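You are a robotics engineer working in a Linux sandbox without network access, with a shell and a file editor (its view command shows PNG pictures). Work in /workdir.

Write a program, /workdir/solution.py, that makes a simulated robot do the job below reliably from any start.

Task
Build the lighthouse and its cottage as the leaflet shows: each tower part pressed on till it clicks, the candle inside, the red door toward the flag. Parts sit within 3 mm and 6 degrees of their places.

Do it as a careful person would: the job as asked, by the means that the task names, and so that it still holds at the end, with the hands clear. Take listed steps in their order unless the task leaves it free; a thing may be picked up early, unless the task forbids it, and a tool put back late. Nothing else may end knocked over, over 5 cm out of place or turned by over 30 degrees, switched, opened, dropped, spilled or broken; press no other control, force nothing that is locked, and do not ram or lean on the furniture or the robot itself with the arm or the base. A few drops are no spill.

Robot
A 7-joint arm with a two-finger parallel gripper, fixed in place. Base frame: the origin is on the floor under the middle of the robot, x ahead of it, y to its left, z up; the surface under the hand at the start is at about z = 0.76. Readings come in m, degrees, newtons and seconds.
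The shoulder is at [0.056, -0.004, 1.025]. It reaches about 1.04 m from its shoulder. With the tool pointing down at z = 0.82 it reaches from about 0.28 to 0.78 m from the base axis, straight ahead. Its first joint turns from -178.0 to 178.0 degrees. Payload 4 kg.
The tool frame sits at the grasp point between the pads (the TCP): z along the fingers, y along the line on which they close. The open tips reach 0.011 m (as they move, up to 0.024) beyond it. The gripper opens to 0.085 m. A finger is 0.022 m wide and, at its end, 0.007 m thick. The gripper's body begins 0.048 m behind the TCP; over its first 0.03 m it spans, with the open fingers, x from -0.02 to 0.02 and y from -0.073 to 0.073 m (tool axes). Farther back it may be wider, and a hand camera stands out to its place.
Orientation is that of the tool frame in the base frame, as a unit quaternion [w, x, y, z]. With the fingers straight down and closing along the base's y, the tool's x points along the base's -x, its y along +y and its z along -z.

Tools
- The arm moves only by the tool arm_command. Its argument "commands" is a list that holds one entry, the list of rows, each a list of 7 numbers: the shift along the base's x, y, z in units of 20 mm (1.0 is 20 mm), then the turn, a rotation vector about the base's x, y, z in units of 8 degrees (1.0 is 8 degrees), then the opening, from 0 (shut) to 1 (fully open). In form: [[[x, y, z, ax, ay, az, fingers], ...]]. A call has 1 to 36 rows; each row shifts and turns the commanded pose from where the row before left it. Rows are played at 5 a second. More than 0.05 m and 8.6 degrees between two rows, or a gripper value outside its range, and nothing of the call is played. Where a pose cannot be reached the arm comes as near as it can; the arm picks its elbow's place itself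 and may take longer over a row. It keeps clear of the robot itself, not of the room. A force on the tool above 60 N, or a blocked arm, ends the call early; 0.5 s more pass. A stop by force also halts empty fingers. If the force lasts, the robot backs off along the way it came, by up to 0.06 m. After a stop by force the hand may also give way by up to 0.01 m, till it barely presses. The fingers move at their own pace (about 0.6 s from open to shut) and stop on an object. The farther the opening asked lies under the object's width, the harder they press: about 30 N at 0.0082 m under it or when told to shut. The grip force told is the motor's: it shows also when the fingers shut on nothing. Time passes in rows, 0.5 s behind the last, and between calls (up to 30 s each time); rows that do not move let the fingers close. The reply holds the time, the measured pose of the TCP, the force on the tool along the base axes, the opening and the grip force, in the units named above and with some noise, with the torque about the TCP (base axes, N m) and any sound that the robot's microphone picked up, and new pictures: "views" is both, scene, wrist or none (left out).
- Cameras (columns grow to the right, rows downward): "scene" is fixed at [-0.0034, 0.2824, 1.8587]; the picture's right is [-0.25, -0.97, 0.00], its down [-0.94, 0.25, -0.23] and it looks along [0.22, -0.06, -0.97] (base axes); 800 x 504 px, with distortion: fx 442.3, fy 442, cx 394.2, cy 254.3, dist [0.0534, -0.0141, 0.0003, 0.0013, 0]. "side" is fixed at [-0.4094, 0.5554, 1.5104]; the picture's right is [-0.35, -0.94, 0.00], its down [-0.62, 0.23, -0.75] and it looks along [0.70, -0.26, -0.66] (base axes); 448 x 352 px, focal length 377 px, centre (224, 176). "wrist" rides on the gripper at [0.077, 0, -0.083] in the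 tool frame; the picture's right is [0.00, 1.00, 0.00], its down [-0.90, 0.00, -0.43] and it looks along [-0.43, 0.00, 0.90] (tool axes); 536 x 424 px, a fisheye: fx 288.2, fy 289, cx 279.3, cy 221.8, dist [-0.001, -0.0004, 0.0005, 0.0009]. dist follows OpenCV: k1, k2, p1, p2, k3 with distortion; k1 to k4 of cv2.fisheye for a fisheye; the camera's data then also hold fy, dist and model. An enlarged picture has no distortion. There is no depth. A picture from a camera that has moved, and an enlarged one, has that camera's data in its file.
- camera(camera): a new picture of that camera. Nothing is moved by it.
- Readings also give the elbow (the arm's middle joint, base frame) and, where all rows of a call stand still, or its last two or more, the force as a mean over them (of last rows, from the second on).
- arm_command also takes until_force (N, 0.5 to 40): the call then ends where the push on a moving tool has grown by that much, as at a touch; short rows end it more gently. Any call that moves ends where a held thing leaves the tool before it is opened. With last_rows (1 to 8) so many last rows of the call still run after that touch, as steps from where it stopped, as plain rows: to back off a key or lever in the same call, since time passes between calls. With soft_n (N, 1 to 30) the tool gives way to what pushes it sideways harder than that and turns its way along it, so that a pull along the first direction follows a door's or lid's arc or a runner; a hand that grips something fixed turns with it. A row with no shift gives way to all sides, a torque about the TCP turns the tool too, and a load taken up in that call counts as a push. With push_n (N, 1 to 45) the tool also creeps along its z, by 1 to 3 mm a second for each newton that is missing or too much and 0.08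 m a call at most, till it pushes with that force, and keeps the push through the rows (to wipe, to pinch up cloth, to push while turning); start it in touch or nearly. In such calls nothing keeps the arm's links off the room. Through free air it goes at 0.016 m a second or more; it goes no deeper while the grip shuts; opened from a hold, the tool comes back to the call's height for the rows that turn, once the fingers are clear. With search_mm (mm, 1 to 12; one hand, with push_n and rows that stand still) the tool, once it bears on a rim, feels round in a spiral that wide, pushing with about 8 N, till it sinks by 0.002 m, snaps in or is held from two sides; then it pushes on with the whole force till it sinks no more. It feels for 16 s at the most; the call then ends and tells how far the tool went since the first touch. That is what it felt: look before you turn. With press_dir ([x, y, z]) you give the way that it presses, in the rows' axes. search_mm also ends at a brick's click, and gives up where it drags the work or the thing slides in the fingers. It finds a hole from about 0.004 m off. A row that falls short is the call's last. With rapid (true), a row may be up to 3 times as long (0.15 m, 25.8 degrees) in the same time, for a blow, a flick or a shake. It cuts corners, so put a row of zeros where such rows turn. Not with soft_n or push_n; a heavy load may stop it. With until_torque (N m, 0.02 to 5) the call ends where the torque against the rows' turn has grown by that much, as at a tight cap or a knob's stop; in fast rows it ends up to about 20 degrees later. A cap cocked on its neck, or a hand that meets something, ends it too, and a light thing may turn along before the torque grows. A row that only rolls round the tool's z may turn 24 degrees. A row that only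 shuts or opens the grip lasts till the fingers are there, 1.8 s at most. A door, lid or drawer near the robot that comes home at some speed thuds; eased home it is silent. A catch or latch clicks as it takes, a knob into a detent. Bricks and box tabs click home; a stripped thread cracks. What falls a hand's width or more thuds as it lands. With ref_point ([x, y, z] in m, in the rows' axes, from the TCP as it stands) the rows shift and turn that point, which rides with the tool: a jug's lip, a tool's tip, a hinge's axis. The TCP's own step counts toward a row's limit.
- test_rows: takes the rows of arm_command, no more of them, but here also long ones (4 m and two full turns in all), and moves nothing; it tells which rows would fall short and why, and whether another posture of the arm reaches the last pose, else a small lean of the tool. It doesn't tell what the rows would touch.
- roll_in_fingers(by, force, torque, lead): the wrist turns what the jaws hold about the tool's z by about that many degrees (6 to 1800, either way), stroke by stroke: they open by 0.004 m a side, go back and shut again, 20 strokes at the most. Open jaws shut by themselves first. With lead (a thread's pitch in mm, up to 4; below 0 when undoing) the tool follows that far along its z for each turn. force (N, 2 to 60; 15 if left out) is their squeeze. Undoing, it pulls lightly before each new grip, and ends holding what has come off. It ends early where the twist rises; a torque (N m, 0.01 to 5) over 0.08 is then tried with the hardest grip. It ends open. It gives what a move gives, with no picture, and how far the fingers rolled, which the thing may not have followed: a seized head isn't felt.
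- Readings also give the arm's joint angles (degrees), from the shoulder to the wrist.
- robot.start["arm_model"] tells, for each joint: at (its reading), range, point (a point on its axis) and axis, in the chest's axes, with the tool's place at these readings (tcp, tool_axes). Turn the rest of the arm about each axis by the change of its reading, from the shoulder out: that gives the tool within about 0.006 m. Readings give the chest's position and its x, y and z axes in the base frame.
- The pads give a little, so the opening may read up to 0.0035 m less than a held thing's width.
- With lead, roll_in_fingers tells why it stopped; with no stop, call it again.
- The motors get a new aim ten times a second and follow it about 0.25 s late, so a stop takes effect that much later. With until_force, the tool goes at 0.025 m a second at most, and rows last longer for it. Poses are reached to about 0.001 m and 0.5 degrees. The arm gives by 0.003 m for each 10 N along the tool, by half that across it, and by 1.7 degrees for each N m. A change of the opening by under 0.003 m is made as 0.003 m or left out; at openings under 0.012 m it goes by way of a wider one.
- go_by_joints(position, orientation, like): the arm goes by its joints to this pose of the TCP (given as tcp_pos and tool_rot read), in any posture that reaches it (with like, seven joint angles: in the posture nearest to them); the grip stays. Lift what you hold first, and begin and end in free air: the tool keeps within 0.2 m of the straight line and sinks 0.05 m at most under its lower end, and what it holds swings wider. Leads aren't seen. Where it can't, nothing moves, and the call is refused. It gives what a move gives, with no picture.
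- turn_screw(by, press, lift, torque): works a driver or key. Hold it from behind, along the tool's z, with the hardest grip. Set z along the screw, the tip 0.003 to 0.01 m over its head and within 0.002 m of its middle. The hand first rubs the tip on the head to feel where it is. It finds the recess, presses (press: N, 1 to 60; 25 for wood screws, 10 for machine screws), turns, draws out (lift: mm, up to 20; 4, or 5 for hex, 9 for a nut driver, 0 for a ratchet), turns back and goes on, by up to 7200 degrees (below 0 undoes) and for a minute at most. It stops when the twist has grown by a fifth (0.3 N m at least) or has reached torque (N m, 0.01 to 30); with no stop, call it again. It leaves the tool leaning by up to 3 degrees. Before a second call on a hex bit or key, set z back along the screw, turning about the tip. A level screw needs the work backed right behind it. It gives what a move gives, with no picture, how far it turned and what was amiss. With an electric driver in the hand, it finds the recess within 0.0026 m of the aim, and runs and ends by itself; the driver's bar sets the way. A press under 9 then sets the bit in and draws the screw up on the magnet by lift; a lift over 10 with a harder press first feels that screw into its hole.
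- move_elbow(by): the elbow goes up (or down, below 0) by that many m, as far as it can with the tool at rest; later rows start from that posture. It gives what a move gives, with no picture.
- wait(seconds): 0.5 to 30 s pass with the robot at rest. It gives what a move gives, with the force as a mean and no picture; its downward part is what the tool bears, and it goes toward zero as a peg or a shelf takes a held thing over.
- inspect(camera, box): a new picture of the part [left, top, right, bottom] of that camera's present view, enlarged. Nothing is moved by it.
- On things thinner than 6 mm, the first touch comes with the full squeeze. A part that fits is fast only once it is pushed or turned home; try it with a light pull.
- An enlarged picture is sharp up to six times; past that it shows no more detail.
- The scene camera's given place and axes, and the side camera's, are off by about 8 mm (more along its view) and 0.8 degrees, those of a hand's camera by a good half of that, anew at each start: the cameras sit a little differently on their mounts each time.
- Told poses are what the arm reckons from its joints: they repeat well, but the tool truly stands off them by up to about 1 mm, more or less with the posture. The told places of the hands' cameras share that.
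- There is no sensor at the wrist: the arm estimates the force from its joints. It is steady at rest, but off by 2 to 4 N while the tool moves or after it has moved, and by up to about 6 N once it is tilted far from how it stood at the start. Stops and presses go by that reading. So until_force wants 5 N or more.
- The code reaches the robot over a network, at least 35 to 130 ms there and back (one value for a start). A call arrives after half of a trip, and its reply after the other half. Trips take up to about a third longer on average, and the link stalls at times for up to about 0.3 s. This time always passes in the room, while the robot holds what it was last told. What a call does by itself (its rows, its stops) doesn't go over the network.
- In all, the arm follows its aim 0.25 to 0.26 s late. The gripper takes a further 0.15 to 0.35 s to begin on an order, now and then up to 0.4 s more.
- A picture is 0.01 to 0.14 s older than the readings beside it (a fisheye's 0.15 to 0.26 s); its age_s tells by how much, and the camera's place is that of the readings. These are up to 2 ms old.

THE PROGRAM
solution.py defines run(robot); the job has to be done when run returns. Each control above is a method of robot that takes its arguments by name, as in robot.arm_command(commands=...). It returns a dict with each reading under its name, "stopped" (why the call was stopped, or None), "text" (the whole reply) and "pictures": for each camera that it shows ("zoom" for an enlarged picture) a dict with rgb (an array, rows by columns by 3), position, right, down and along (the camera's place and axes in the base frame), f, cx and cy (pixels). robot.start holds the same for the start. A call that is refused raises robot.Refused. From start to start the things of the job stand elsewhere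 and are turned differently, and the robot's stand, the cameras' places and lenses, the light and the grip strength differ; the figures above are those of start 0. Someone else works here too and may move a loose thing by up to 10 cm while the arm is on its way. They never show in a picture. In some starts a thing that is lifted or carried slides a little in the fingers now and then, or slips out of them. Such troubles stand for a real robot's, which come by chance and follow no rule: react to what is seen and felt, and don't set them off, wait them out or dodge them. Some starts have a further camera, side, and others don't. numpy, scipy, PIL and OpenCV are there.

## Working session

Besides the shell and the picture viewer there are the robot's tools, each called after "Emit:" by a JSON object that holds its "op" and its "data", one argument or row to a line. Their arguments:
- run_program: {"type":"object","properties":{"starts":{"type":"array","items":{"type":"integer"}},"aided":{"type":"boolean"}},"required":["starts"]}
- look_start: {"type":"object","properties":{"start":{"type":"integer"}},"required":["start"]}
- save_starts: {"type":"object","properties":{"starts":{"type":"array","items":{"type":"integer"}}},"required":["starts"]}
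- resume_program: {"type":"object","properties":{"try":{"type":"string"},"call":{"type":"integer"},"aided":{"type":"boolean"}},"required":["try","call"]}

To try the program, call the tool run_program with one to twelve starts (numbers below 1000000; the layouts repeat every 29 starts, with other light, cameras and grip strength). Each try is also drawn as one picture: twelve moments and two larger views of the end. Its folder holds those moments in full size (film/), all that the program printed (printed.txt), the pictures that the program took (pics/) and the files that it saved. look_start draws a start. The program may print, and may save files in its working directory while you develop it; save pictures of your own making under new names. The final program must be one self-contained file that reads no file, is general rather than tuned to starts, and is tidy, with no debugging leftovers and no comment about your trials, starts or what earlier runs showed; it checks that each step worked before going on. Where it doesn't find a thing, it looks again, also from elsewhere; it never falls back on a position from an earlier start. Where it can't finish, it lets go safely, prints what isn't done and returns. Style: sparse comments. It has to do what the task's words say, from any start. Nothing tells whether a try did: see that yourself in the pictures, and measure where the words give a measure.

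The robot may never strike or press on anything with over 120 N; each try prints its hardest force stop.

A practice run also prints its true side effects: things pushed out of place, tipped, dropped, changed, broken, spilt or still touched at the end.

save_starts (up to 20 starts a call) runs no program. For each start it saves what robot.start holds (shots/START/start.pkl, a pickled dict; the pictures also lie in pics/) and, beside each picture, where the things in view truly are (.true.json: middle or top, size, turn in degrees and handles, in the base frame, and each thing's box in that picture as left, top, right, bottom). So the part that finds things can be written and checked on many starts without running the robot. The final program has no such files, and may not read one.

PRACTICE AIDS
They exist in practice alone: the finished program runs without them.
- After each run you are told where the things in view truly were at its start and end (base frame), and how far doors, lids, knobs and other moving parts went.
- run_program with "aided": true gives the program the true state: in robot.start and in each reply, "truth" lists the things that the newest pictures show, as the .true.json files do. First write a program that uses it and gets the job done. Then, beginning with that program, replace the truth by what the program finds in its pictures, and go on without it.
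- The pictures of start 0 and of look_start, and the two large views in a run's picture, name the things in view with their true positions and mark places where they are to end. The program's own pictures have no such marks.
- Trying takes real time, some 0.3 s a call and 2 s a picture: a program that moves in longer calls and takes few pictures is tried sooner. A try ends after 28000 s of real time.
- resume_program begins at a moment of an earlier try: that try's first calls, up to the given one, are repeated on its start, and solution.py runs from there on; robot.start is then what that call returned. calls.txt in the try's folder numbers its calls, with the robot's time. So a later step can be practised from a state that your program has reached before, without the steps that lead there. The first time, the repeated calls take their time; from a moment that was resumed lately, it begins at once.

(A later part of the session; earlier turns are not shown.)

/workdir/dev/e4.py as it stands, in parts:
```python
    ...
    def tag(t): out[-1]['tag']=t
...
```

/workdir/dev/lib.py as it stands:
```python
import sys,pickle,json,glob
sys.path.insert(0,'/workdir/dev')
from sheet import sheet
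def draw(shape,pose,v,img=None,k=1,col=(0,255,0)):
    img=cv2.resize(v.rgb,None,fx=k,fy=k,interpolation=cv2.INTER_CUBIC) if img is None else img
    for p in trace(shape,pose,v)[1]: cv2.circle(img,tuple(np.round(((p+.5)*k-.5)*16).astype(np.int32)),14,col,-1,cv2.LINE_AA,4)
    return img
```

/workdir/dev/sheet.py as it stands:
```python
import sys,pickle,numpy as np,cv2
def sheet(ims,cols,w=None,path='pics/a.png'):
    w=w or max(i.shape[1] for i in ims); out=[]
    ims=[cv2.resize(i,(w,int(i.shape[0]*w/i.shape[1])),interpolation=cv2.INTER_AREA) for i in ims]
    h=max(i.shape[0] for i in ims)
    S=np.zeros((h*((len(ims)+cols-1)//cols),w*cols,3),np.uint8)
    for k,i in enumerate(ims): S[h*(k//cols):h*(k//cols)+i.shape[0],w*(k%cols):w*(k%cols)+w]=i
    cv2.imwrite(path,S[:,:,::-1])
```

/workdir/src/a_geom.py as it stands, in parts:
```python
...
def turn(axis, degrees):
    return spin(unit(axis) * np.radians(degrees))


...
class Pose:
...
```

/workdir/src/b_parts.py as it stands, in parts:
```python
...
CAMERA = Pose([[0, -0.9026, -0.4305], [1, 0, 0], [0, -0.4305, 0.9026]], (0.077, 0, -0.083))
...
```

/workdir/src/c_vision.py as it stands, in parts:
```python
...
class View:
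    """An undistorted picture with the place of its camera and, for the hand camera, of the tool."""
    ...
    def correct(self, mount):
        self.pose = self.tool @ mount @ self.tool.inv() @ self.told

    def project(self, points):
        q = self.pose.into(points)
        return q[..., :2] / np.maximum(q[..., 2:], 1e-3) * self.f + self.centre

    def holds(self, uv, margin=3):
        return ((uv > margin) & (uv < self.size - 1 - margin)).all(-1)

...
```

Emit:
{"op": "run_program", "data": {
  "starts": [3,6,10,11,13,14,16,19],
  "aided": true
}}

```text
start 3: the program ran to its end; ended at 77 s after 55 calls; force stops 0; side effects: none; picture: runs/009_start3/film.png
truly, at the start (base frame, m): rocky island middle [0.484, 0.365, 0.78], turned 48.0 degrees; battery candle middle [0.72, 0.292, 0.785], turned -4.0 degrees; white cottage middle [0.75, 0.169, 0.787], turned -10.0 degrees; blue cottage roof middle [0.716, 0.009, 0.782], turned 163.0 degrees; yellow flag pole middle [0.84, 0.027, 0.764], turned 174.0 degrees; large white storey middle [0.34, 0.561, 0.788], turned -102.0 degrees; large red storey middle [0.185, 0.524, 0.788], turned -112.0 degrees; small white storey middle [0.365, 0.46, 0.786], turned -131.0 degrees; small red storey middle [0.113, 0.57, 0.786], turned 151.0 degrees; blue gallery middle [0.266, 0.643, 0.781], turned -13.0 degrees; clear lantern middle [0.534, 0.147, 0.784], turned -12.0 degrees; red dome middle [0.662, 0.248, 0.788], turned 56.0 degrees; cottage board middle [0.726, 0.14, 0.775], turned -45.0 degrees
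truly, at the end (base frame, m): rocky island middle [0.484, 0.365, 0.78], turned 48.0 degrees; battery candle middle [0.72, 0.292, 0.785], turned -4.0 degrees; white cottage middle [0.75, 0.169, 0.787], turned -10.0 degrees; blue cottage roof middle [0.716, 0.009, 0.782], turned 163.0 degrees; yellow flag pole middle [0.84, 0.027, 0.764], turned 174.0 degrees; large white storey middle [0.34, 0.561, 0.788], turned -102.0 degrees; large red storey middle [0.185, 0.524, 0.788], turned -112.0 degrees; small white storey middle [0.365, 0.46, 0.786], turned -131.0 degrees; small red storey middle [0.113, 0.57, 0.786], turned 151.0 degrees; blue gallery middle [0.266, 0.643, 0.781], turned -13.0 degrees; clear lantern middle [0.534, 0.147, 0.784], turned -12.0 degrees; red dome middle [0.662, 0.248, 0.788], turned 56.0 degrees; cottage board middle [0.726, 0.14, 0.775], turned -45.0 degrees; striped menu card middle [0.977, 0.194, 0.799], turned -76.0 degrees; wrapped whale biscuit middle [1.053, 0.226, 0.831], turned -74.0 degrees; wrapped whale biscuit middle [1.053, 0.226, 0.813], turned -74.0 degrees

start 6: the program ran to its end; ended at 78 s after 55 calls; force stops 0; side effects: none; picture: runs/009_start6/film.png
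truly, at the start (base frame, m): rocky island middle [0.415, 0.415, 0.78], turned -44.0 degrees; battery candle middle [0.476, 0.174, 0.785], turned 132.0 degrees; white cottage middle [0.624, 0.203, 0.787], turned -83.0 degrees; blue cottage roof middle [0.679, 0.101, 0.782], turned 118.0 degrees; yellow flag pole middle [0.698, 0.242, 0.773], turned 38.0 degrees; large white storey middle [0.296, 0.565, 0.788], turned 107.0 degrees; large red storey middle [0.068, 0.553, 0.787], turned -73.0 degrees; small white storey middle [0.207, 0.669, 0.788], turned -5.0 degrees; small red storey middle [0.001, 0.63, 0.786], turned -9.0 degrees; blue gallery middle [0.075, 0.676, 0.781], turned -38.0 degrees; clear lantern middle [0.534, 0.264, 0.785], turned 33.0 degrees; red dome middle [0.52, 0.123, 0.788], turned -162.0 degrees; cottage board middle [0.633, 0.158, 0.775], turned -47.0 degrees
truly, at the end (base frame, m): rocky island middle [0.415, 0.415, 0.78], turned -44.0 degrees; battery candle middle [0.476, 0.174, 0.785], turned 132.0 degrees; white cottage middle [0.624, 0.203, 0.787], turned -83.0 degrees; blue cottage roof middle [0.679, 0.101, 0.782], turned 118.0 degrees; yellow flag pole middle [0.698, 0.242, 0.773], turned 38.0 degrees; large white storey middle [0.296, 0.565, 0.788], turned 107.0 degrees; large red storey middle [0.068, 0.553, 0.787], turned -73.0 degrees; small white storey middle [0.207, 0.669, 0.788], turned -5.0 degrees; small red storey middle [0.001, 0.63, 0.786], turned -9.0 degrees; blue gallery middle [0.075, 0.676, 0.781], turned -38.0 degrees; clear lantern middle [0.534, 0.264, 0.785], turned 33.0 degrees; red dome middle [0.52, 0.123, 0.788], turned -162.0 degrees; cottage board middle [0.633, 0.158, 0.775], turned -47.0 degrees

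start 10: the program ran to its end; ended at 75 s after 54 calls; force stops 0; side effects: none; picture: runs/009_start10/film.png
truly, at the start (base frame, m): rocky island middle [0.526, 0.442, 0.78], turned -43.0 degrees; battery candle middle [0.74, 0.036, 0.785], turned 54.0 degrees; white cottage middle [0.781, 0.302, 0.787], turned 88.0 degrees; blue cottage roof middle [0.708, 0.21, 0.782], turned 87.0 degrees; yellow flag pole middle [0.86, 0.128, 0.766], turned -82.0 degrees; large white storey middle [0.382, 0.605, 0.788], turned 119.0 degrees; large red storey middle [0.347, 0.527, 0.785], turned -38.0 degrees; small white storey middle [0.227, 0.792, 0.788], turned 158.0 degrees; small red storey middle [0.292, 0.579, 0.788], turned -46.0 degrees; blue gallery middle [0.193, 0.639, 0.781], turned 160.0 degrees; clear lantern middle [0.644, 0.274, 0.788], turned 95.0 degrees; red dome middle [0.634, 0.116, 0.785], turned 6.0 degrees
truly, at the end (base frame, m): rocky island middle [0.526, 0.442, 0.78], turned -43.0 degrees; battery candle middle [0.74, 0.036, 0.785], turned 54.0 degrees; white cottage middle [0.781, 0.302, 0.787], turned 88.0 degrees; blue cottage roof middle [0.708, 0.21, 0.782], turned 87.0 degrees; yellow flag pole middle [0.86, 0.128, 0.766], turned -82.0 degrees; large white storey middle [0.382, 0.605, 0.788], turned 119.0 degrees; large red storey middle [0.347, 0.527, 0.785], turned -38.0 degrees; small white storey middle [0.227, 0.792, 0.788], turned 158.0 degrees; small red storey middle [0.292, 0.579, 0.788], turned -46.0 degrees; blue gallery middle [0.193, 0.639, 0.781], turned 160.0 degrees; clear lantern middle [0.644, 0.274, 0.788], turned 95.0 degrees; red dome middle [0.634, 0.116, 0.785], turned 6.0 degrees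; cottage board middle [0.726, 0.21, 0.775], turned -45.0 degrees; striped menu card middle [0.977, 0.265, 0.799], turned -76.0 degrees

start 11: the program ran to its end; ended at 72 s after 53 calls; force stops 0; side effects: none; picture: runs/009_start11/film.png
truly, at the start (base frame, m): rocky island middle [0.45, 0.385, 0.78], turned -103.0 degrees; battery candle middle [0.713, 0.015, 0.785], turned 92.0 degrees; white cottage middle [0.544, 0.184, 0.787], turned -98.0 degrees; blue cottage roof middle [0.743, 0.121, 0.782], turned 135.0 degrees; yellow flag pole middle [0.662, 0.21, 0.773], turned -83.0 degrees; large white storey middle [0.33, 0.548, 0.788], turned -148.0 degrees; large red storey middle [0.152, 0.663, 0.788], turned 103.0 degrees; small white storey middle [0.184, 0.58, 0.788], turned -53.0 degrees; small red storey middle [0.213, 0.484, 0.788], turned 103.0 degrees; blue gallery middle [0.245, 0.62, 0.781], turned -45.0 degrees; clear lantern middle [0.632, 0.319, 0.786], turned 143.0 degrees; red dome middle [0.754, 0.231, 0.788], turned 157.0 degrees; tower board middle [0.245, 0.62, 0.764], turned -45.0 degrees
truly, at the end (base frame, m): rocky island middle [0.45, 0.385, 0.78], turned -103.0 degrees; battery candle middle [0.713, 0.015, 0.785], turned 92.0 degrees; white cottage middle [0.544, 0.184, 0.787], turned -98.0 degrees; blue cottage roof middle [0.743, 0.121, 0.782], turned 135.0 degrees; yellow flag pole middle [0.662, 0.21, 0.773], turned -83.0 degrees; large white storey middle [0.33, 0.548, 0.788], turned -148.0 degrees; large red storey middle [0.152, 0.663, 0.788], turned 103.0 degrees; small white storey middle [0.184, 0.58, 0.788], turned -53.0 degrees; small red storey middle [0.213, 0.484, 0.788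], turned 103.0 degrees; blue gallery middle [0.245, 0.62, 0.781], turned -45.0 degrees; clear lantern middle [0.632, 0.319, 0.786], turned 143.0 degrees; red dome middle [0.754, 0.231, 0.788], turned 157.0 degrees; cottage board middle [0.691, 0.175, 0.775], turned -45.0 degrees; side plate middle [0.969, -0.148, 0.77], turned -45.0 degrees; striped menu card middle [0.941, 0.229, 0.799], turned -76.0 degrees; wrapped lifebuoy biscuit middle [1.047, 0.147, 0.831], turned -74.0 degrees

start 13: the program ran to its end; ended at 77 s after 54 calls; force stops 0; side effects: none; picture: runs/009_start13/film.png
truly, at the start (base frame, m): rocky island middle [0.4, 0.367, 0.78], turned 148.0 degrees; battery candle middle [0.639, 0.091, 0.785], turned 40.0 degrees; white cottage middle [0.624, 0.316, 0.787], turned -12.0 degrees; blue cottage roof middle [0.673, 0.038, 0.782], turned -126.0 degrees; yellow flag pole middle [0.58, 0.082, 0.773], turned 83.0 degrees; large white storey middle [0.188, 0.43, 0.784], turned 27.0 degrees; large red storey middle [0.022, 0.593, 0.787], turned -44.0 degrees; small white storey middle [0.139, 0.73, 0.788], turned 57.0 degrees; small red storey middle [0.109, 0.55, 0.788], turned -126.0 degrees; blue gallery middle [0.175, 0.62, 0.781], turned -45.0 degrees; clear lantern middle [0.527, 0.243, 0.788], turned -44.0 degrees; red dome middle [0.6, 0.168, 0.788], turned 69.0 degrees; tower board middle [0.175, 0.62, 0.764], turned -45.0 degrees
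truly, at the end (base frame, m): rocky island middle [0.4, 0.367, 0.78], turned 148.0 degrees; battery candle middle [0.639, 0.091, 0.785], turned 40.0 degrees; white cottage middle [0.624, 0.316, 0.787], turned -12.0 degrees; blue cottage roof middle [0.673, 0.038, 0.782], turned -126.0 degrees; yellow flag pole middle [0.58, 0.082, 0.773], turned 83.0 degrees; large white storey middle [0.188, 0.43, 0.784], turned 27.0 degrees; large red storey middle [0.022, 0.593, 0.787], turned -44.0 degrees; small white storey middle [0.139, 0.73, 0.788], turned 57.0 degrees; small red storey middle [0.109, 0.55, 0.788], turned -126.0 degrees; blue gallery middle [0.175, 0.62, 0.781], turned -45.0 degrees; clear lantern middle [0.527, 0.243, 0.788], turned -44.0 degrees; red dome middle [0.6, 0.168, 0.788], turned 69.0 degrees; cottage board middle [0.62, 0.175, 0.775], turned -45.0 degrees; lighthouse leaflet middle [0.594, 0.565, 0.893], turned -45.0 degrees; striped menu card middle [0.871, 0.229, 0.799], turned -76.0 degrees; wrapped lifebuoy biscuit middle [0.922, 0.375, 0.831], turned -77.0 degrees

start 14: the program ran to its end; ended at 73 s after 54 calls; force stops 0; side effects: none; picture: runs/009_start14/film.png
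truly, at the start (base frame, m): rocky island middle [0.321, 0.409, 0.78], turned 122.0 degrees; battery candle middle [0.429, 0.259, 0.78], turned 51.0 degrees; white cottage middle [0.669, 0.262, 0.787], turned -67.0 degrees; blue cottage roof middle [0.61, 0.056, 0.782], turned -36.0 degrees; yellow flag pole middle [0.699, 0.192, 0.773], turned -82.0 degrees; large white storey middle [0.222, 0.62, 0.788], turned -53.0 degrees; large red storey middle [0.026, 0.612, 0.788], turned -1.0 degrees; small white storey middle [0.128, 0.751, 0.788], turned -45.0 degrees; small red storey middle [0.093, 0.52, 0.787], turned -1.0 degrees; blue gallery middle [0.139, 0.656, 0.781], turned -45.0 degrees; clear lantern middle [0.466, 0.201, 0.788], turned -21.0 degrees; red dome middle [0.536, 0.164, 0.788], turned -147.0 degrees
truly, at the end (base frame, m): rocky island middle [0.321, 0.409, 0.78], turned 122.0 degrees; battery candle middle [0.429, 0.259, 0.78], turned 51.0 degrees; white cottage middle [0.669, 0.262, 0.787], turned -67.0 degrees; blue cottage roof middle [0.61, 0.056, 0.782], turned -36.0 degrees; yellow flag pole middle [0.699, 0.192, 0.773], turned -82.0 degrees; large white storey middle [0.222, 0.62, 0.788], turned -53.0 degrees; large red storey middle [0.026, 0.612, 0.788], turned -1.0 degrees; small white storey middle [0.128, 0.751, 0.788], turned -45.0 degrees; small red storey middle [0.093, 0.52, 0.787], turned -1.0 degrees; blue gallery middle [0.139, 0.656, 0.781], turned -45.0 degrees; clear lantern middle [0.466, 0.201, 0.788], turned -21.0 degrees; red dome middle [0.536, 0.164, 0.788], turned -147.0 degrees; cottage board middle [0.59, 0.194, 0.775], turned -52.0 degrees; lighthouse leaflet middle [0.558, 0.601, 0.893], turned -45.0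 degrees

start 16: the program ran to its end; ended at 72 s after 53 calls; force stops 0; side effects: none; picture: runs/009_start16/film.png
truly, at the start (base frame, m): rocky island middle [0.367, 0.469, 0.78], turned -49.0 degrees; battery candle middle [0.614, 0.246, 0.785], turned 17.0 degrees; white cottage middle [0.502, 0.225, 0.787], turned -140.0 degrees; blue cottage roof middle [0.484, 0.315, 0.78], turned 35.0 degrees; yellow flag pole middle [0.787, 0.231, 0.764], turned 134.0 degrees; large white storey middle [0.272, 0.658, 0.788], turned -50.0 degrees; large red storey middle [0.012, 0.705, 0.785], turned -69.0 degrees; small white storey middle [0.098, 0.603, 0.786], turned -155.0 degrees; small red storey middle [0.212, 0.59, 0.788], turned 96.0 degrees; blue gallery middle [0.185, 0.7, 0.781], turned -46.0 degrees; clear lantern middle [0.7, 0.122, 0.786], turned 145.0 degrees; red dome middle [0.59, 0.177, 0.788], turned -73.0 degrees; cottage board middle [0.62, 0.245, 0.775], turned -45.0 degrees
truly, at the end (base frame, m): rocky island middle [0.367, 0.469, 0.78], turned -49.0 degrees; battery candle middle [0.614, 0.246, 0.785], turned 17.0 degrees; white cottage middle [0.502, 0.225, 0.787], turned -140.0 degrees; blue cottage roof middle [0.484, 0.315, 0.78], turned 35.0 degrees; yellow flag pole middle [0.787, 0.231, 0.764], turned 134.0 degrees; large white storey middle [0.272, 0.658, 0.788], turned -50.0 degrees; large red storey middle [0.012, 0.705, 0.785], turned -69.0 degrees; small white storey middle [0.098, 0.603, 0.786], turned -155.0 degrees; small red storey middle [0.212, 0.59, 0.788], turned 96.0 degrees; blue gallery middle [0.185, 0.7, 0.781], turned -46.0 degrees; clear lantern middle [0.7, 0.122, 0.786],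 turned 145.0 degrees; red dome middle [0.59, 0.177, 0.788], turned -73.0 degrees; cottage board middle [0.62, 0.245, 0.775], turned -45.0 degrees; lighthouse leaflet middle [0.594, 0.636, 0.893], turned -45.0 degrees; striped menu card middle [0.871, 0.3, 0.799], turned -76.0 degrees

start 19: the program ran to its end; ended at 80 s after 57 calls; force stops 0; side effects: none; picture: runs/009_start19/film.png
truly, at the start (base frame, m): rocky island middle [0.398, 0.391, 0.78], turned -46.0 degrees; battery candle middle [0.441, 0.236, 0.772], turned -136.0 degrees; white cottage middle [0.592, 0.27, 0.787], turned -54.0 degrees; blue cottage roof middle [0.69, 0.041, 0.78], turned 11.0 degrees; yellow flag pole middle [0.607, 0.07, 0.773], turned 5.0 degrees; large white storey middle [0.208, 0.58, 0.788], turned 51.0 degrees; large red storey middle [0.189, 0.466, 0.788], turned 97.0 degrees; small white storey middle [0.077, 0.724, 0.786], turned -121.0 degrees; small red storey middle [0.097, 0.515, 0.788], turned 109.0 degrees; blue gallery middle [0.077, 0.612, 0.781], turned -139.0 degrees; clear lantern middle [0.561, -0.024, 0.785], turned 137.0 degrees; red dome middle [0.475, 0.109, 0.788], turned -45.0 degrees; cottage board middle [0.581, 0.139, 0.775], turned -44.0 degrees
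truly, at the end (base frame, m): rocky island middle [0.398, 0.391, 0.78], turned -46.0 degrees; battery candle middle [0.441, 0.236, 0.772], turned -136.0 degrees; white cottage middle [0.592, 0.27, 0.787], turned -54.0 degrees; blue cottage roof middle [0.69, 0.041, 0.78], turned 11.0 degrees; yellow flag pole middle [0.607, 0.07, 0.773], turned 5.0 degrees; large white storey middle [0.208, 0.58, 0.788], turned 51.0 degrees; large red storey middle [0.189, 0.466, 0.788], turned 97.0 degrees; small white storey middle [0.077, 0.724, 0.786], turned -121.0 degrees; small red storey middle [0.097, 0.515, 0.788], turned 109.0 degrees; blue gallery middle [0.077, 0.612, 0.781], turned -139.0 degrees; clear lantern middle [0.561, -0.024, 0.785], turned 137.0 degrees; red dome middle [0.475, 0.109, 0.788], turned -45.0 degrees; cottage board middle [0.581, 0.139, 0.775], turned -44.0 degrees; lighthouse leaflet middle [0.558, 0.53, 0.893], turned -45.0 degrees; striped menu card middle [0.835, 0.193, 0.799], turned -76.0 degrees
```

```bash
cd /workdir; ls runs; for r in runs/009_start{3,6}; do grep -v '^$' $r/printed.txt | cut -c1-100; done; grep -h -v '\[' runs/009*/printed.txt | sort | uniq -c; head -c 1500 runs/009_start6/calls.txt
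```

```text
002_start1
003_start1
004_start2
005_start2
006_start2
007_start2
008_start0
008_start9
009_start10
009_start11
009_start13
009_start14
009_start16
009_start19
009_start3
009_start6
['stopped', 'text', 'clock', 'tcp_pos', 'tool_rot', 'contact_force', 'moment', 'finger_gap', 'finger
wide [44.4 17.   4.  78.7 -0.3 72.3 -3.7] [1.1 0.2] 12
cal [46.2 38.2 -5.6 78.8 20.8 65.2 52.8] [0.7 0.1] 15
cal [ 64.8  15.3   8.5 108.7  25.   41.3 -14.4] [0.5 0.3] 25
cal [ 41.3  36.9  15.8  82.2 -27.9  63.9 -54.3] [1.6 0.1] 15
cal [ 50.   28.9   8.5 102.8  -1.5  36.9 -14.9] [2.8 0.1] 12
tower board [ 93.6  37.7   5.3  50.7  19.1  88.7 -23.2] [1.9 0.2] 23
tower board [ 45.   31.2  -4.6  62.6 -19.7  79.9  15.8] [2.3 0.2] 23
small white storey [ 85.1  30.6  12.1 107.8  37.   38.6  -8.9] [1.9 0.2] 30
small white storey [ 21.5  30.2 -23.5 112.6 -31.7  27.4  -5.2] [2.6 0.3] 30
cottage board [ 34.7  42.7   7.7  41.4  16.6  90.5 -15.5] [1.6 0.3] 23
cottage board [-11.1  41.6  -6.9  44.  -17.1  88.5  14.6] [2.  0.1] 23
clear lantern [ 45.2  25.    7.6 119.4  47.2  35.3 -18.9] [1.8 0.2] 30
clear lantern [-31.3  29.1 -36.1 120.4 -25.4  24.1  -4.7] [1.4 0.2] 30
yellow flag pole [16.4 55.1  5.4 59.9 27.  53.  16.6] [1.1 0.3] 30
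yellow flag pole [-15.2  55.9 -11.2  59.7 -21.4  51.8 -20.2] [0.8 0.3] 30
white cottage [30.8 45.2  5.5 77.2 31.1 48.1  9.3] [1.1 0.2] 30
white cottage [ -7.5  45.7 -13.9  78.1 -23.2  44.3 -16.8] [1.3 0.5] 30
['stopped', 'text', 'clock', 'tcp_pos', 'tool_rot', 'contact_force', 'moment', 'finger_gap', 'finger
wide [ 37.7  16.7 -17.9  80.4   7.4  72.  -11.1] [1.8 0.1] 12
cal [ 43.6  39.5 -25.8  80.9  33.9  68.4  42.1] [1.8 0.3] 15
cal [ 56.2  15.6 -14.5 109.2  35.   45.3 -25.6] [1.7 0.4] 25
cal [ 37.3  35.4  -5.8  84.3 -13.7  58.9 -65.8] [1.  0.1] 15
cal [ 45.7  28.7 -11.  103.7  15.4  37.7 -31. ] [1.4 0.2] 12
tower board [ 94.5  39.9 -16.9  48.8  33.4  92.5 -29.7] [1.7 0.3] 23
tower board [ 42.5  34.8 -31.2  61.2  -3.   77.7   5.3] [1.2 0.3] 23
large red storey [ 97.   32.7 -17.7 105.6  54.1  50.1 -24.2] [1.  0.3] 30
large red storey [ 4.12e+01  3.59e+01 -4.45e+01  1.12e+02 -1.00e-01  2.29e+01 -3.62e+01] [0.9 0.3] 3
cottage board [ 48.9  29.9  18.   65.6  13.5  80.5 -18.9] [0.7 0.3] 23
cottage board [ -0.8  27.9  13.   68.3 -28.8  82.5  27.8] [0.3 0.4] 23
clear lantern [ 64.   30.3  20.6 110.7  32.8  34.   -3.4] [1.5 0.5] 30
clear lantern [ -2.   29.1 -17.5 113.2 -37.6  29.7   2.5] [1.7 0.4] 30
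yellow flag pole [44.  43.9 14.6 83.8 25.  42.6 10.8] [1.7 0.2] 30
yellow flag pole [  1.2  43.   -9.4  85.6 -30.2  40.6  -9.6] [1.6 0.5] 30
battery candle [ 70.7  22.9  28.7 126.5  38.2  29.5 -14.2] [1.5 0.2] 30
battery candle [-19.2  21.8 -22.4 128.3 -46.3  27.2  17.3] [2.5 0.4] 30
  24008 
1 0.1 s inspect
2 2.2 s move_elbow
3 2.3 s test_rows
4 8.7 s arm_command
5 8.8 s inspect
6 8.9 s inspect
7 9.1 s test_rows
8 12.7 s arm_command
9 12.8 s inspect
10 12.9 s test_rows
11 16.1 s arm_command
12 16.1 s inspect
13 16.2 s test_rows
14 21.6 s arm_command
15 21.7 s inspect
16 21.8 s test_rows
17 25.0 s arm_command
18 25.1 s inspect
19 25.2 s test_rows
20 29.0 s arm_command
21 29.1 s inspect
22 29.2 s test_rows
23 31.7 s arm_command
24 31.8 s inspect
25 31.9 s test_rows
26 36.5 s arm_command
27 36.6 s inspect
28 36.7 s test_rows
29 40.9 s arm_command
30 41.0 s inspect
31 43.3 s move_elbow
32 43.3 s test_rows
33 47.9 s arm_command
34 48.0 s inspect
35 48.1 s test_rows
36 50.7 s arm_command
37 50.8 s inspect
38 50.9 s test_rows
39 54.9 s arm_command
40 55.0 s inspect
41 55.1 s test_rows
42 59.7 s arm_command
43 59.8 s inspect
44 59.9 s test_rows
45 63.9 s arm_command
46 64.0 s inspect
47 64.1 s test_rows
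48 68.7 s arm_command
49 68.8 s inspect
50 68.9 s test_rows
51 73.5 s arm_command
52 73.6 s inspect
53 73.7 s test_rows
54 78.3 s arm_command
55 78.4 s inspect
```

```bash
cd /workdir && cat > dev/off.py <<'EOF'
import glob,sys,pickle,time,json,os
os.chdir('/workdir')
for f in sorted(glob.glob('src/*.py')): exec(compile(open(f).read(),f,'exec'))
exec(open('dev/lib.py').read())
np.set_printoptions(precision=2,suppress=True,linewidth=200)
NAMES={'cottage':'white cottage','flag':'yellow flag pole','roof':'blue cottage roof','gallery':'blue gallery','candle':'battery candle','lantern':'clear lantern','dome':'red dome'}
def tname(p): return NAMES.get(p.name,p.name)
SETS={int(p.split('start')[1].split('/')[0]):p for p in sorted(glob.glob('runs/00[89]_start*/views.pkl'))}
def mkview(o,mount=None):
    v=View(o['pic']); v.tag=o.get('tag')
    if o['kw']['camera']=='wrist':
        R=o['told'][0]; v.tool=Pose(R,v.told.p-R@CAMERA.p); v.gap=o['gap']
        if mount is not None: v.correct(mount)
    return v
def load(s,mount=None,tags=None):
    d=pickle.load(open(SETS[s],'rb'))
    return [mkview(o,mount) for o in d['views'] if tags is None or o['tag'] in tags],d['truth']
EOF
cat > dev/c1.py <<'EOF'
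exec(open('/workdir/dev/off.py').read())
for s in sorted(SETS):
    V,T=load(s,tags=('scene','wide','tower board','cottage board'))
    def samp(v,p,r=2):
        uv=v.project(np.array(p)); 
        if not v.holds(uv,5): return None
        u,w=uv.round().astype(int); return np.median(v.rgb[w-r:w+r+1,u-r:u+r+1].reshape(-1,3),0)
    def f(c): 
        if c is None: return '      -        '
        c=c+8; return '%5.2f %5.2f %3d'%(np.log(c[0]/c[1]),np.log(c[2]/c[1]),c.max()-8)
    I=T['rocky island']; isl=Pose(turn(Z,I['yaw']),[*I['centre'][:2],.79])
    for v in (V[0],V[2],V[4]):
        top=lambda n,dz:np.array(T[n]['centre'])+Z*dz
        b=T.get('cottage board') or T['tower board']
        print(s,v.tag[:5],'|'.join(f(samp(v,p)) for p in (isl([0.01,.02,0]),isl([-.05,.013,.011]),isl.p+[.085,.085,-.03],top('large white storey',.019),top('large red storey',.019),top('blue cottage roof',.005),top('white cottage',.012),top('battery candle',-.006),[*(np.array(b['centre'][:2])+[.02,.02]),.769])))
EOF
echo "         grass | base | cloth | white | red | roof | cottage | candle | wood"; python3 dev/c1.py
```

```text
         grass | base | cloth | white | red | roof | cottage | candle | wood
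0 scene -0.24 -0.73 112| 0.06 -0.12 106|-0.98  0.66 100| 0.05 -0.09 215| 1.51 -0.21 187|-0.37  0.54  64| 0.13 -0.17 185| 0.19 -0.50 180| 0.22 -0.43 172
0 tower -0.24 -0.78 132| 0.08 -0.16 128|-0.96  0.62 119| 0.06 -0.12 244| 1.31 -0.15 204|      -        |      -        |      -        |      -        
0 cotta -0.22 -0.73 151|      -        |      -        |      -        |      -        |-0.10  0.35 127| 0.05 -0.10 237| 0.32 -0.64 210| 0.18 -0.42 228
3 scene  0.00  0.00 255| 0.03 -0.08 146|-0.20 -0.57 150| 0.02 -0.06 249| 1.43 -0.18 222|-0.22  0.61  84| 0.04 -0.10 231| 0.15 -0.37 201| 0.08 -0.14 189
3 tower -0.25 -0.75 127| 0.06 -0.14 122| 0.06 -0.12  97| 0.05 -0.09 222| 1.03 -0.14 202|      -        |      -        |      -        |      -        
3 cotta       -        |      -        |      -        |      -        |      -        |-0.04  0.42  73| 0.05 -0.08 242| 0.31 -0.95 229| 0.06 -0.11 229
6 scene -0.06 -0.25  96| 0.01 -0.10 108|-0.78  0.62 105| 0.03 -0.09 207| 0.99  0.05 217| 0.15  0.18  29| 0.03 -0.08 201|-0.71  0.57  89| 0.04 -0.09 205
6 tower -0.28 -0.69 134| 0.03 -0.09 127|-0.95  0.66 112| 0.01 -0.04 226| 1.20 -0.10 228|      -        |      -        |      -        |      -        
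6 cotta       -        |      -        |      -        |      -        |      -        |-0.08  0.51  75| 0.02 -0.04 246| 0.05 -0.20 249| 0.18 -0.38 177
9 scene -0.22 -0.72 140| 0.04 -0.02 255|-0.88  0.65 130| 0.07 -0.06 254| 1.33  0.08 216| 0.02  0.50  61| 0.09 -0.10 240| 0.17 -0.33 229| 0.25 -0.40 216
9 tower -0.26 -0.73 148| 0.06 -0.14 136|-1.07  0.63 129| 0.03 -0.10 240| 1.20 -0.16 221|      -        |      -        |      -        |      -        
9 cotta       -        | 0.05 -0.13 145|      -        |      -        |      -        |-0.04  0.42  74| 0.03 -0.07 255| 0.04 -0.27 255| 0.20 -0.41 204
10 scene -0.24 -0.69 155| 0.05 -0.12 150|-0.84  0.67 109| 0.02 -0.04 250| 1.42 -0.15 224|-0.06  0.43  75| 0.02 -0.07 241| 0.10 -0.34 242| 0.16 -0.37 229
10 tower -0.28 -0.70 153| 0.05 -0.10 154|-1.02  0.66 125| 0.01 -0.04 255| 1.49 -0.19 228|      -        |      -        |      -        |      -        
10 cotta       -        |      -        |      -        |      -        |      -        |-0.09  0.49  67| 0.03 -0.06 220| 0.24 -0.52 144| 0.17 -0.36 212
11 scene -0.28 -0.70  97| 0.05 -0.13  79|-0.96  0.67  84| 0.05 -0.08 212| 1.46 -0.26 178| 0.20 -0.32 142| 0.07 -0.10 202| 0.23 -0.44 171| 0.22 -0.40 158
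11 tower -0.28 -0.71 139| 0.03 -0.13 128|-0.73  0.58  96| 0.02 -0.07 235| 1.34 -0.17 214|      -        |      -        |      -        |      -        
11 cotta -0.28 -0.67 164|      -        |      -        |      -        |      -        |-0.08  0.48  79| 0.00  0.00 255| 0.07 -0.32 254| 0.15 -0.36 255
13 scene -0.28 -0.73 129| 0.06 -0.11 122|-0.98  0.66 110| 0.05 -0.06 229| 1.26 -0.09 236|-0.11  0.54  76| 0.10 -0.19 213| 0.21 -0.41 185| 0.24 -0.49 181
13 tower -0.30 -0.69 141| 0.02 -0.08 127|-1.19  0.69 129| 0.00 -0.03 236| 1.16 -0.11 242|      -        |      -        |      -        |      -        
13 cotta -0.30 -0.67 143| 0.02 -0.07 122|      -        |      -        |      -        |-0.16  0.42 108| 0.01 -0.05 225| 0.15 -0.47 221| 0.18 -0.35 213
14 scene  0.01 -0.03 238| 0.03 -0.04 219| 0.02 -0.06 221| 0.02 -0.09 227| 1.52 -0.22 198|-0.08  0.43  55| 0.05 -0.11 216| 0.26 -0.44 195| 0.18 -0.38 207
14 tower  0.17 -0.10  77| 0.12 -0.06  28|-0.88  0.61 121| 0.02 -0.07 224| 1.10 -0.14 200|      -        |      -        | 0.09 -0.41 226|      -        
14 cotta       -        | 0.10 -0.08  33|      -        |      -        |      -        |-0.20  0.56  99| 0.03 -0.07 226| 0.09 -0.34 221| 0.19 -0.43 212
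16 scene  0.00 -0.02 235| 0.00 -0.02 242| 0.03 -0.05 207| 0.07 -0.12 161| 1.53 -0.39 149| 0.18 -0.23 105| 0.27 -0.49 133| 0.23 -0.47 177| 0.19 -0.42 191
16 tower -0.23 -0.78 142| 0.09 -0.17 140|-0.97  0.57 117| 0.08 -0.12 247| 1.24 -0.19 247|-0.09  0.47  86|      -        |      -        |      -        
16 cotta       -        |      -        |      -        |      -        |      -        |-0.11  0.43  69| 0.07 -0.10 216| 0.12 -0.33 214| 0.28 -0.52 187
19 scene -0.29 -0.69 131| 0.02 -0.09 118|-0.06 -0.30  66|-0.01 -0.03 218| 1.28 -0.11 196|-0.10  0.49  64| 0.01 -0.07 195| 0.09  0.26  79| 0.16 -0.33 190
19 tower -0.26 -0.71 150| 0.06 -0.12 139| 0.06 -0.09 157| 0.04 -0.06 242| 1.46 -0.17 217|      -        |      -        | 0.25 -0.66 191|      -        
19 cotta       -        |      -        |      -        |      -        |      -        |-0.21  0.53  91| 0.04 -0.08 230| 0.08 -0.30 239| 0.16 -0.35 230
```

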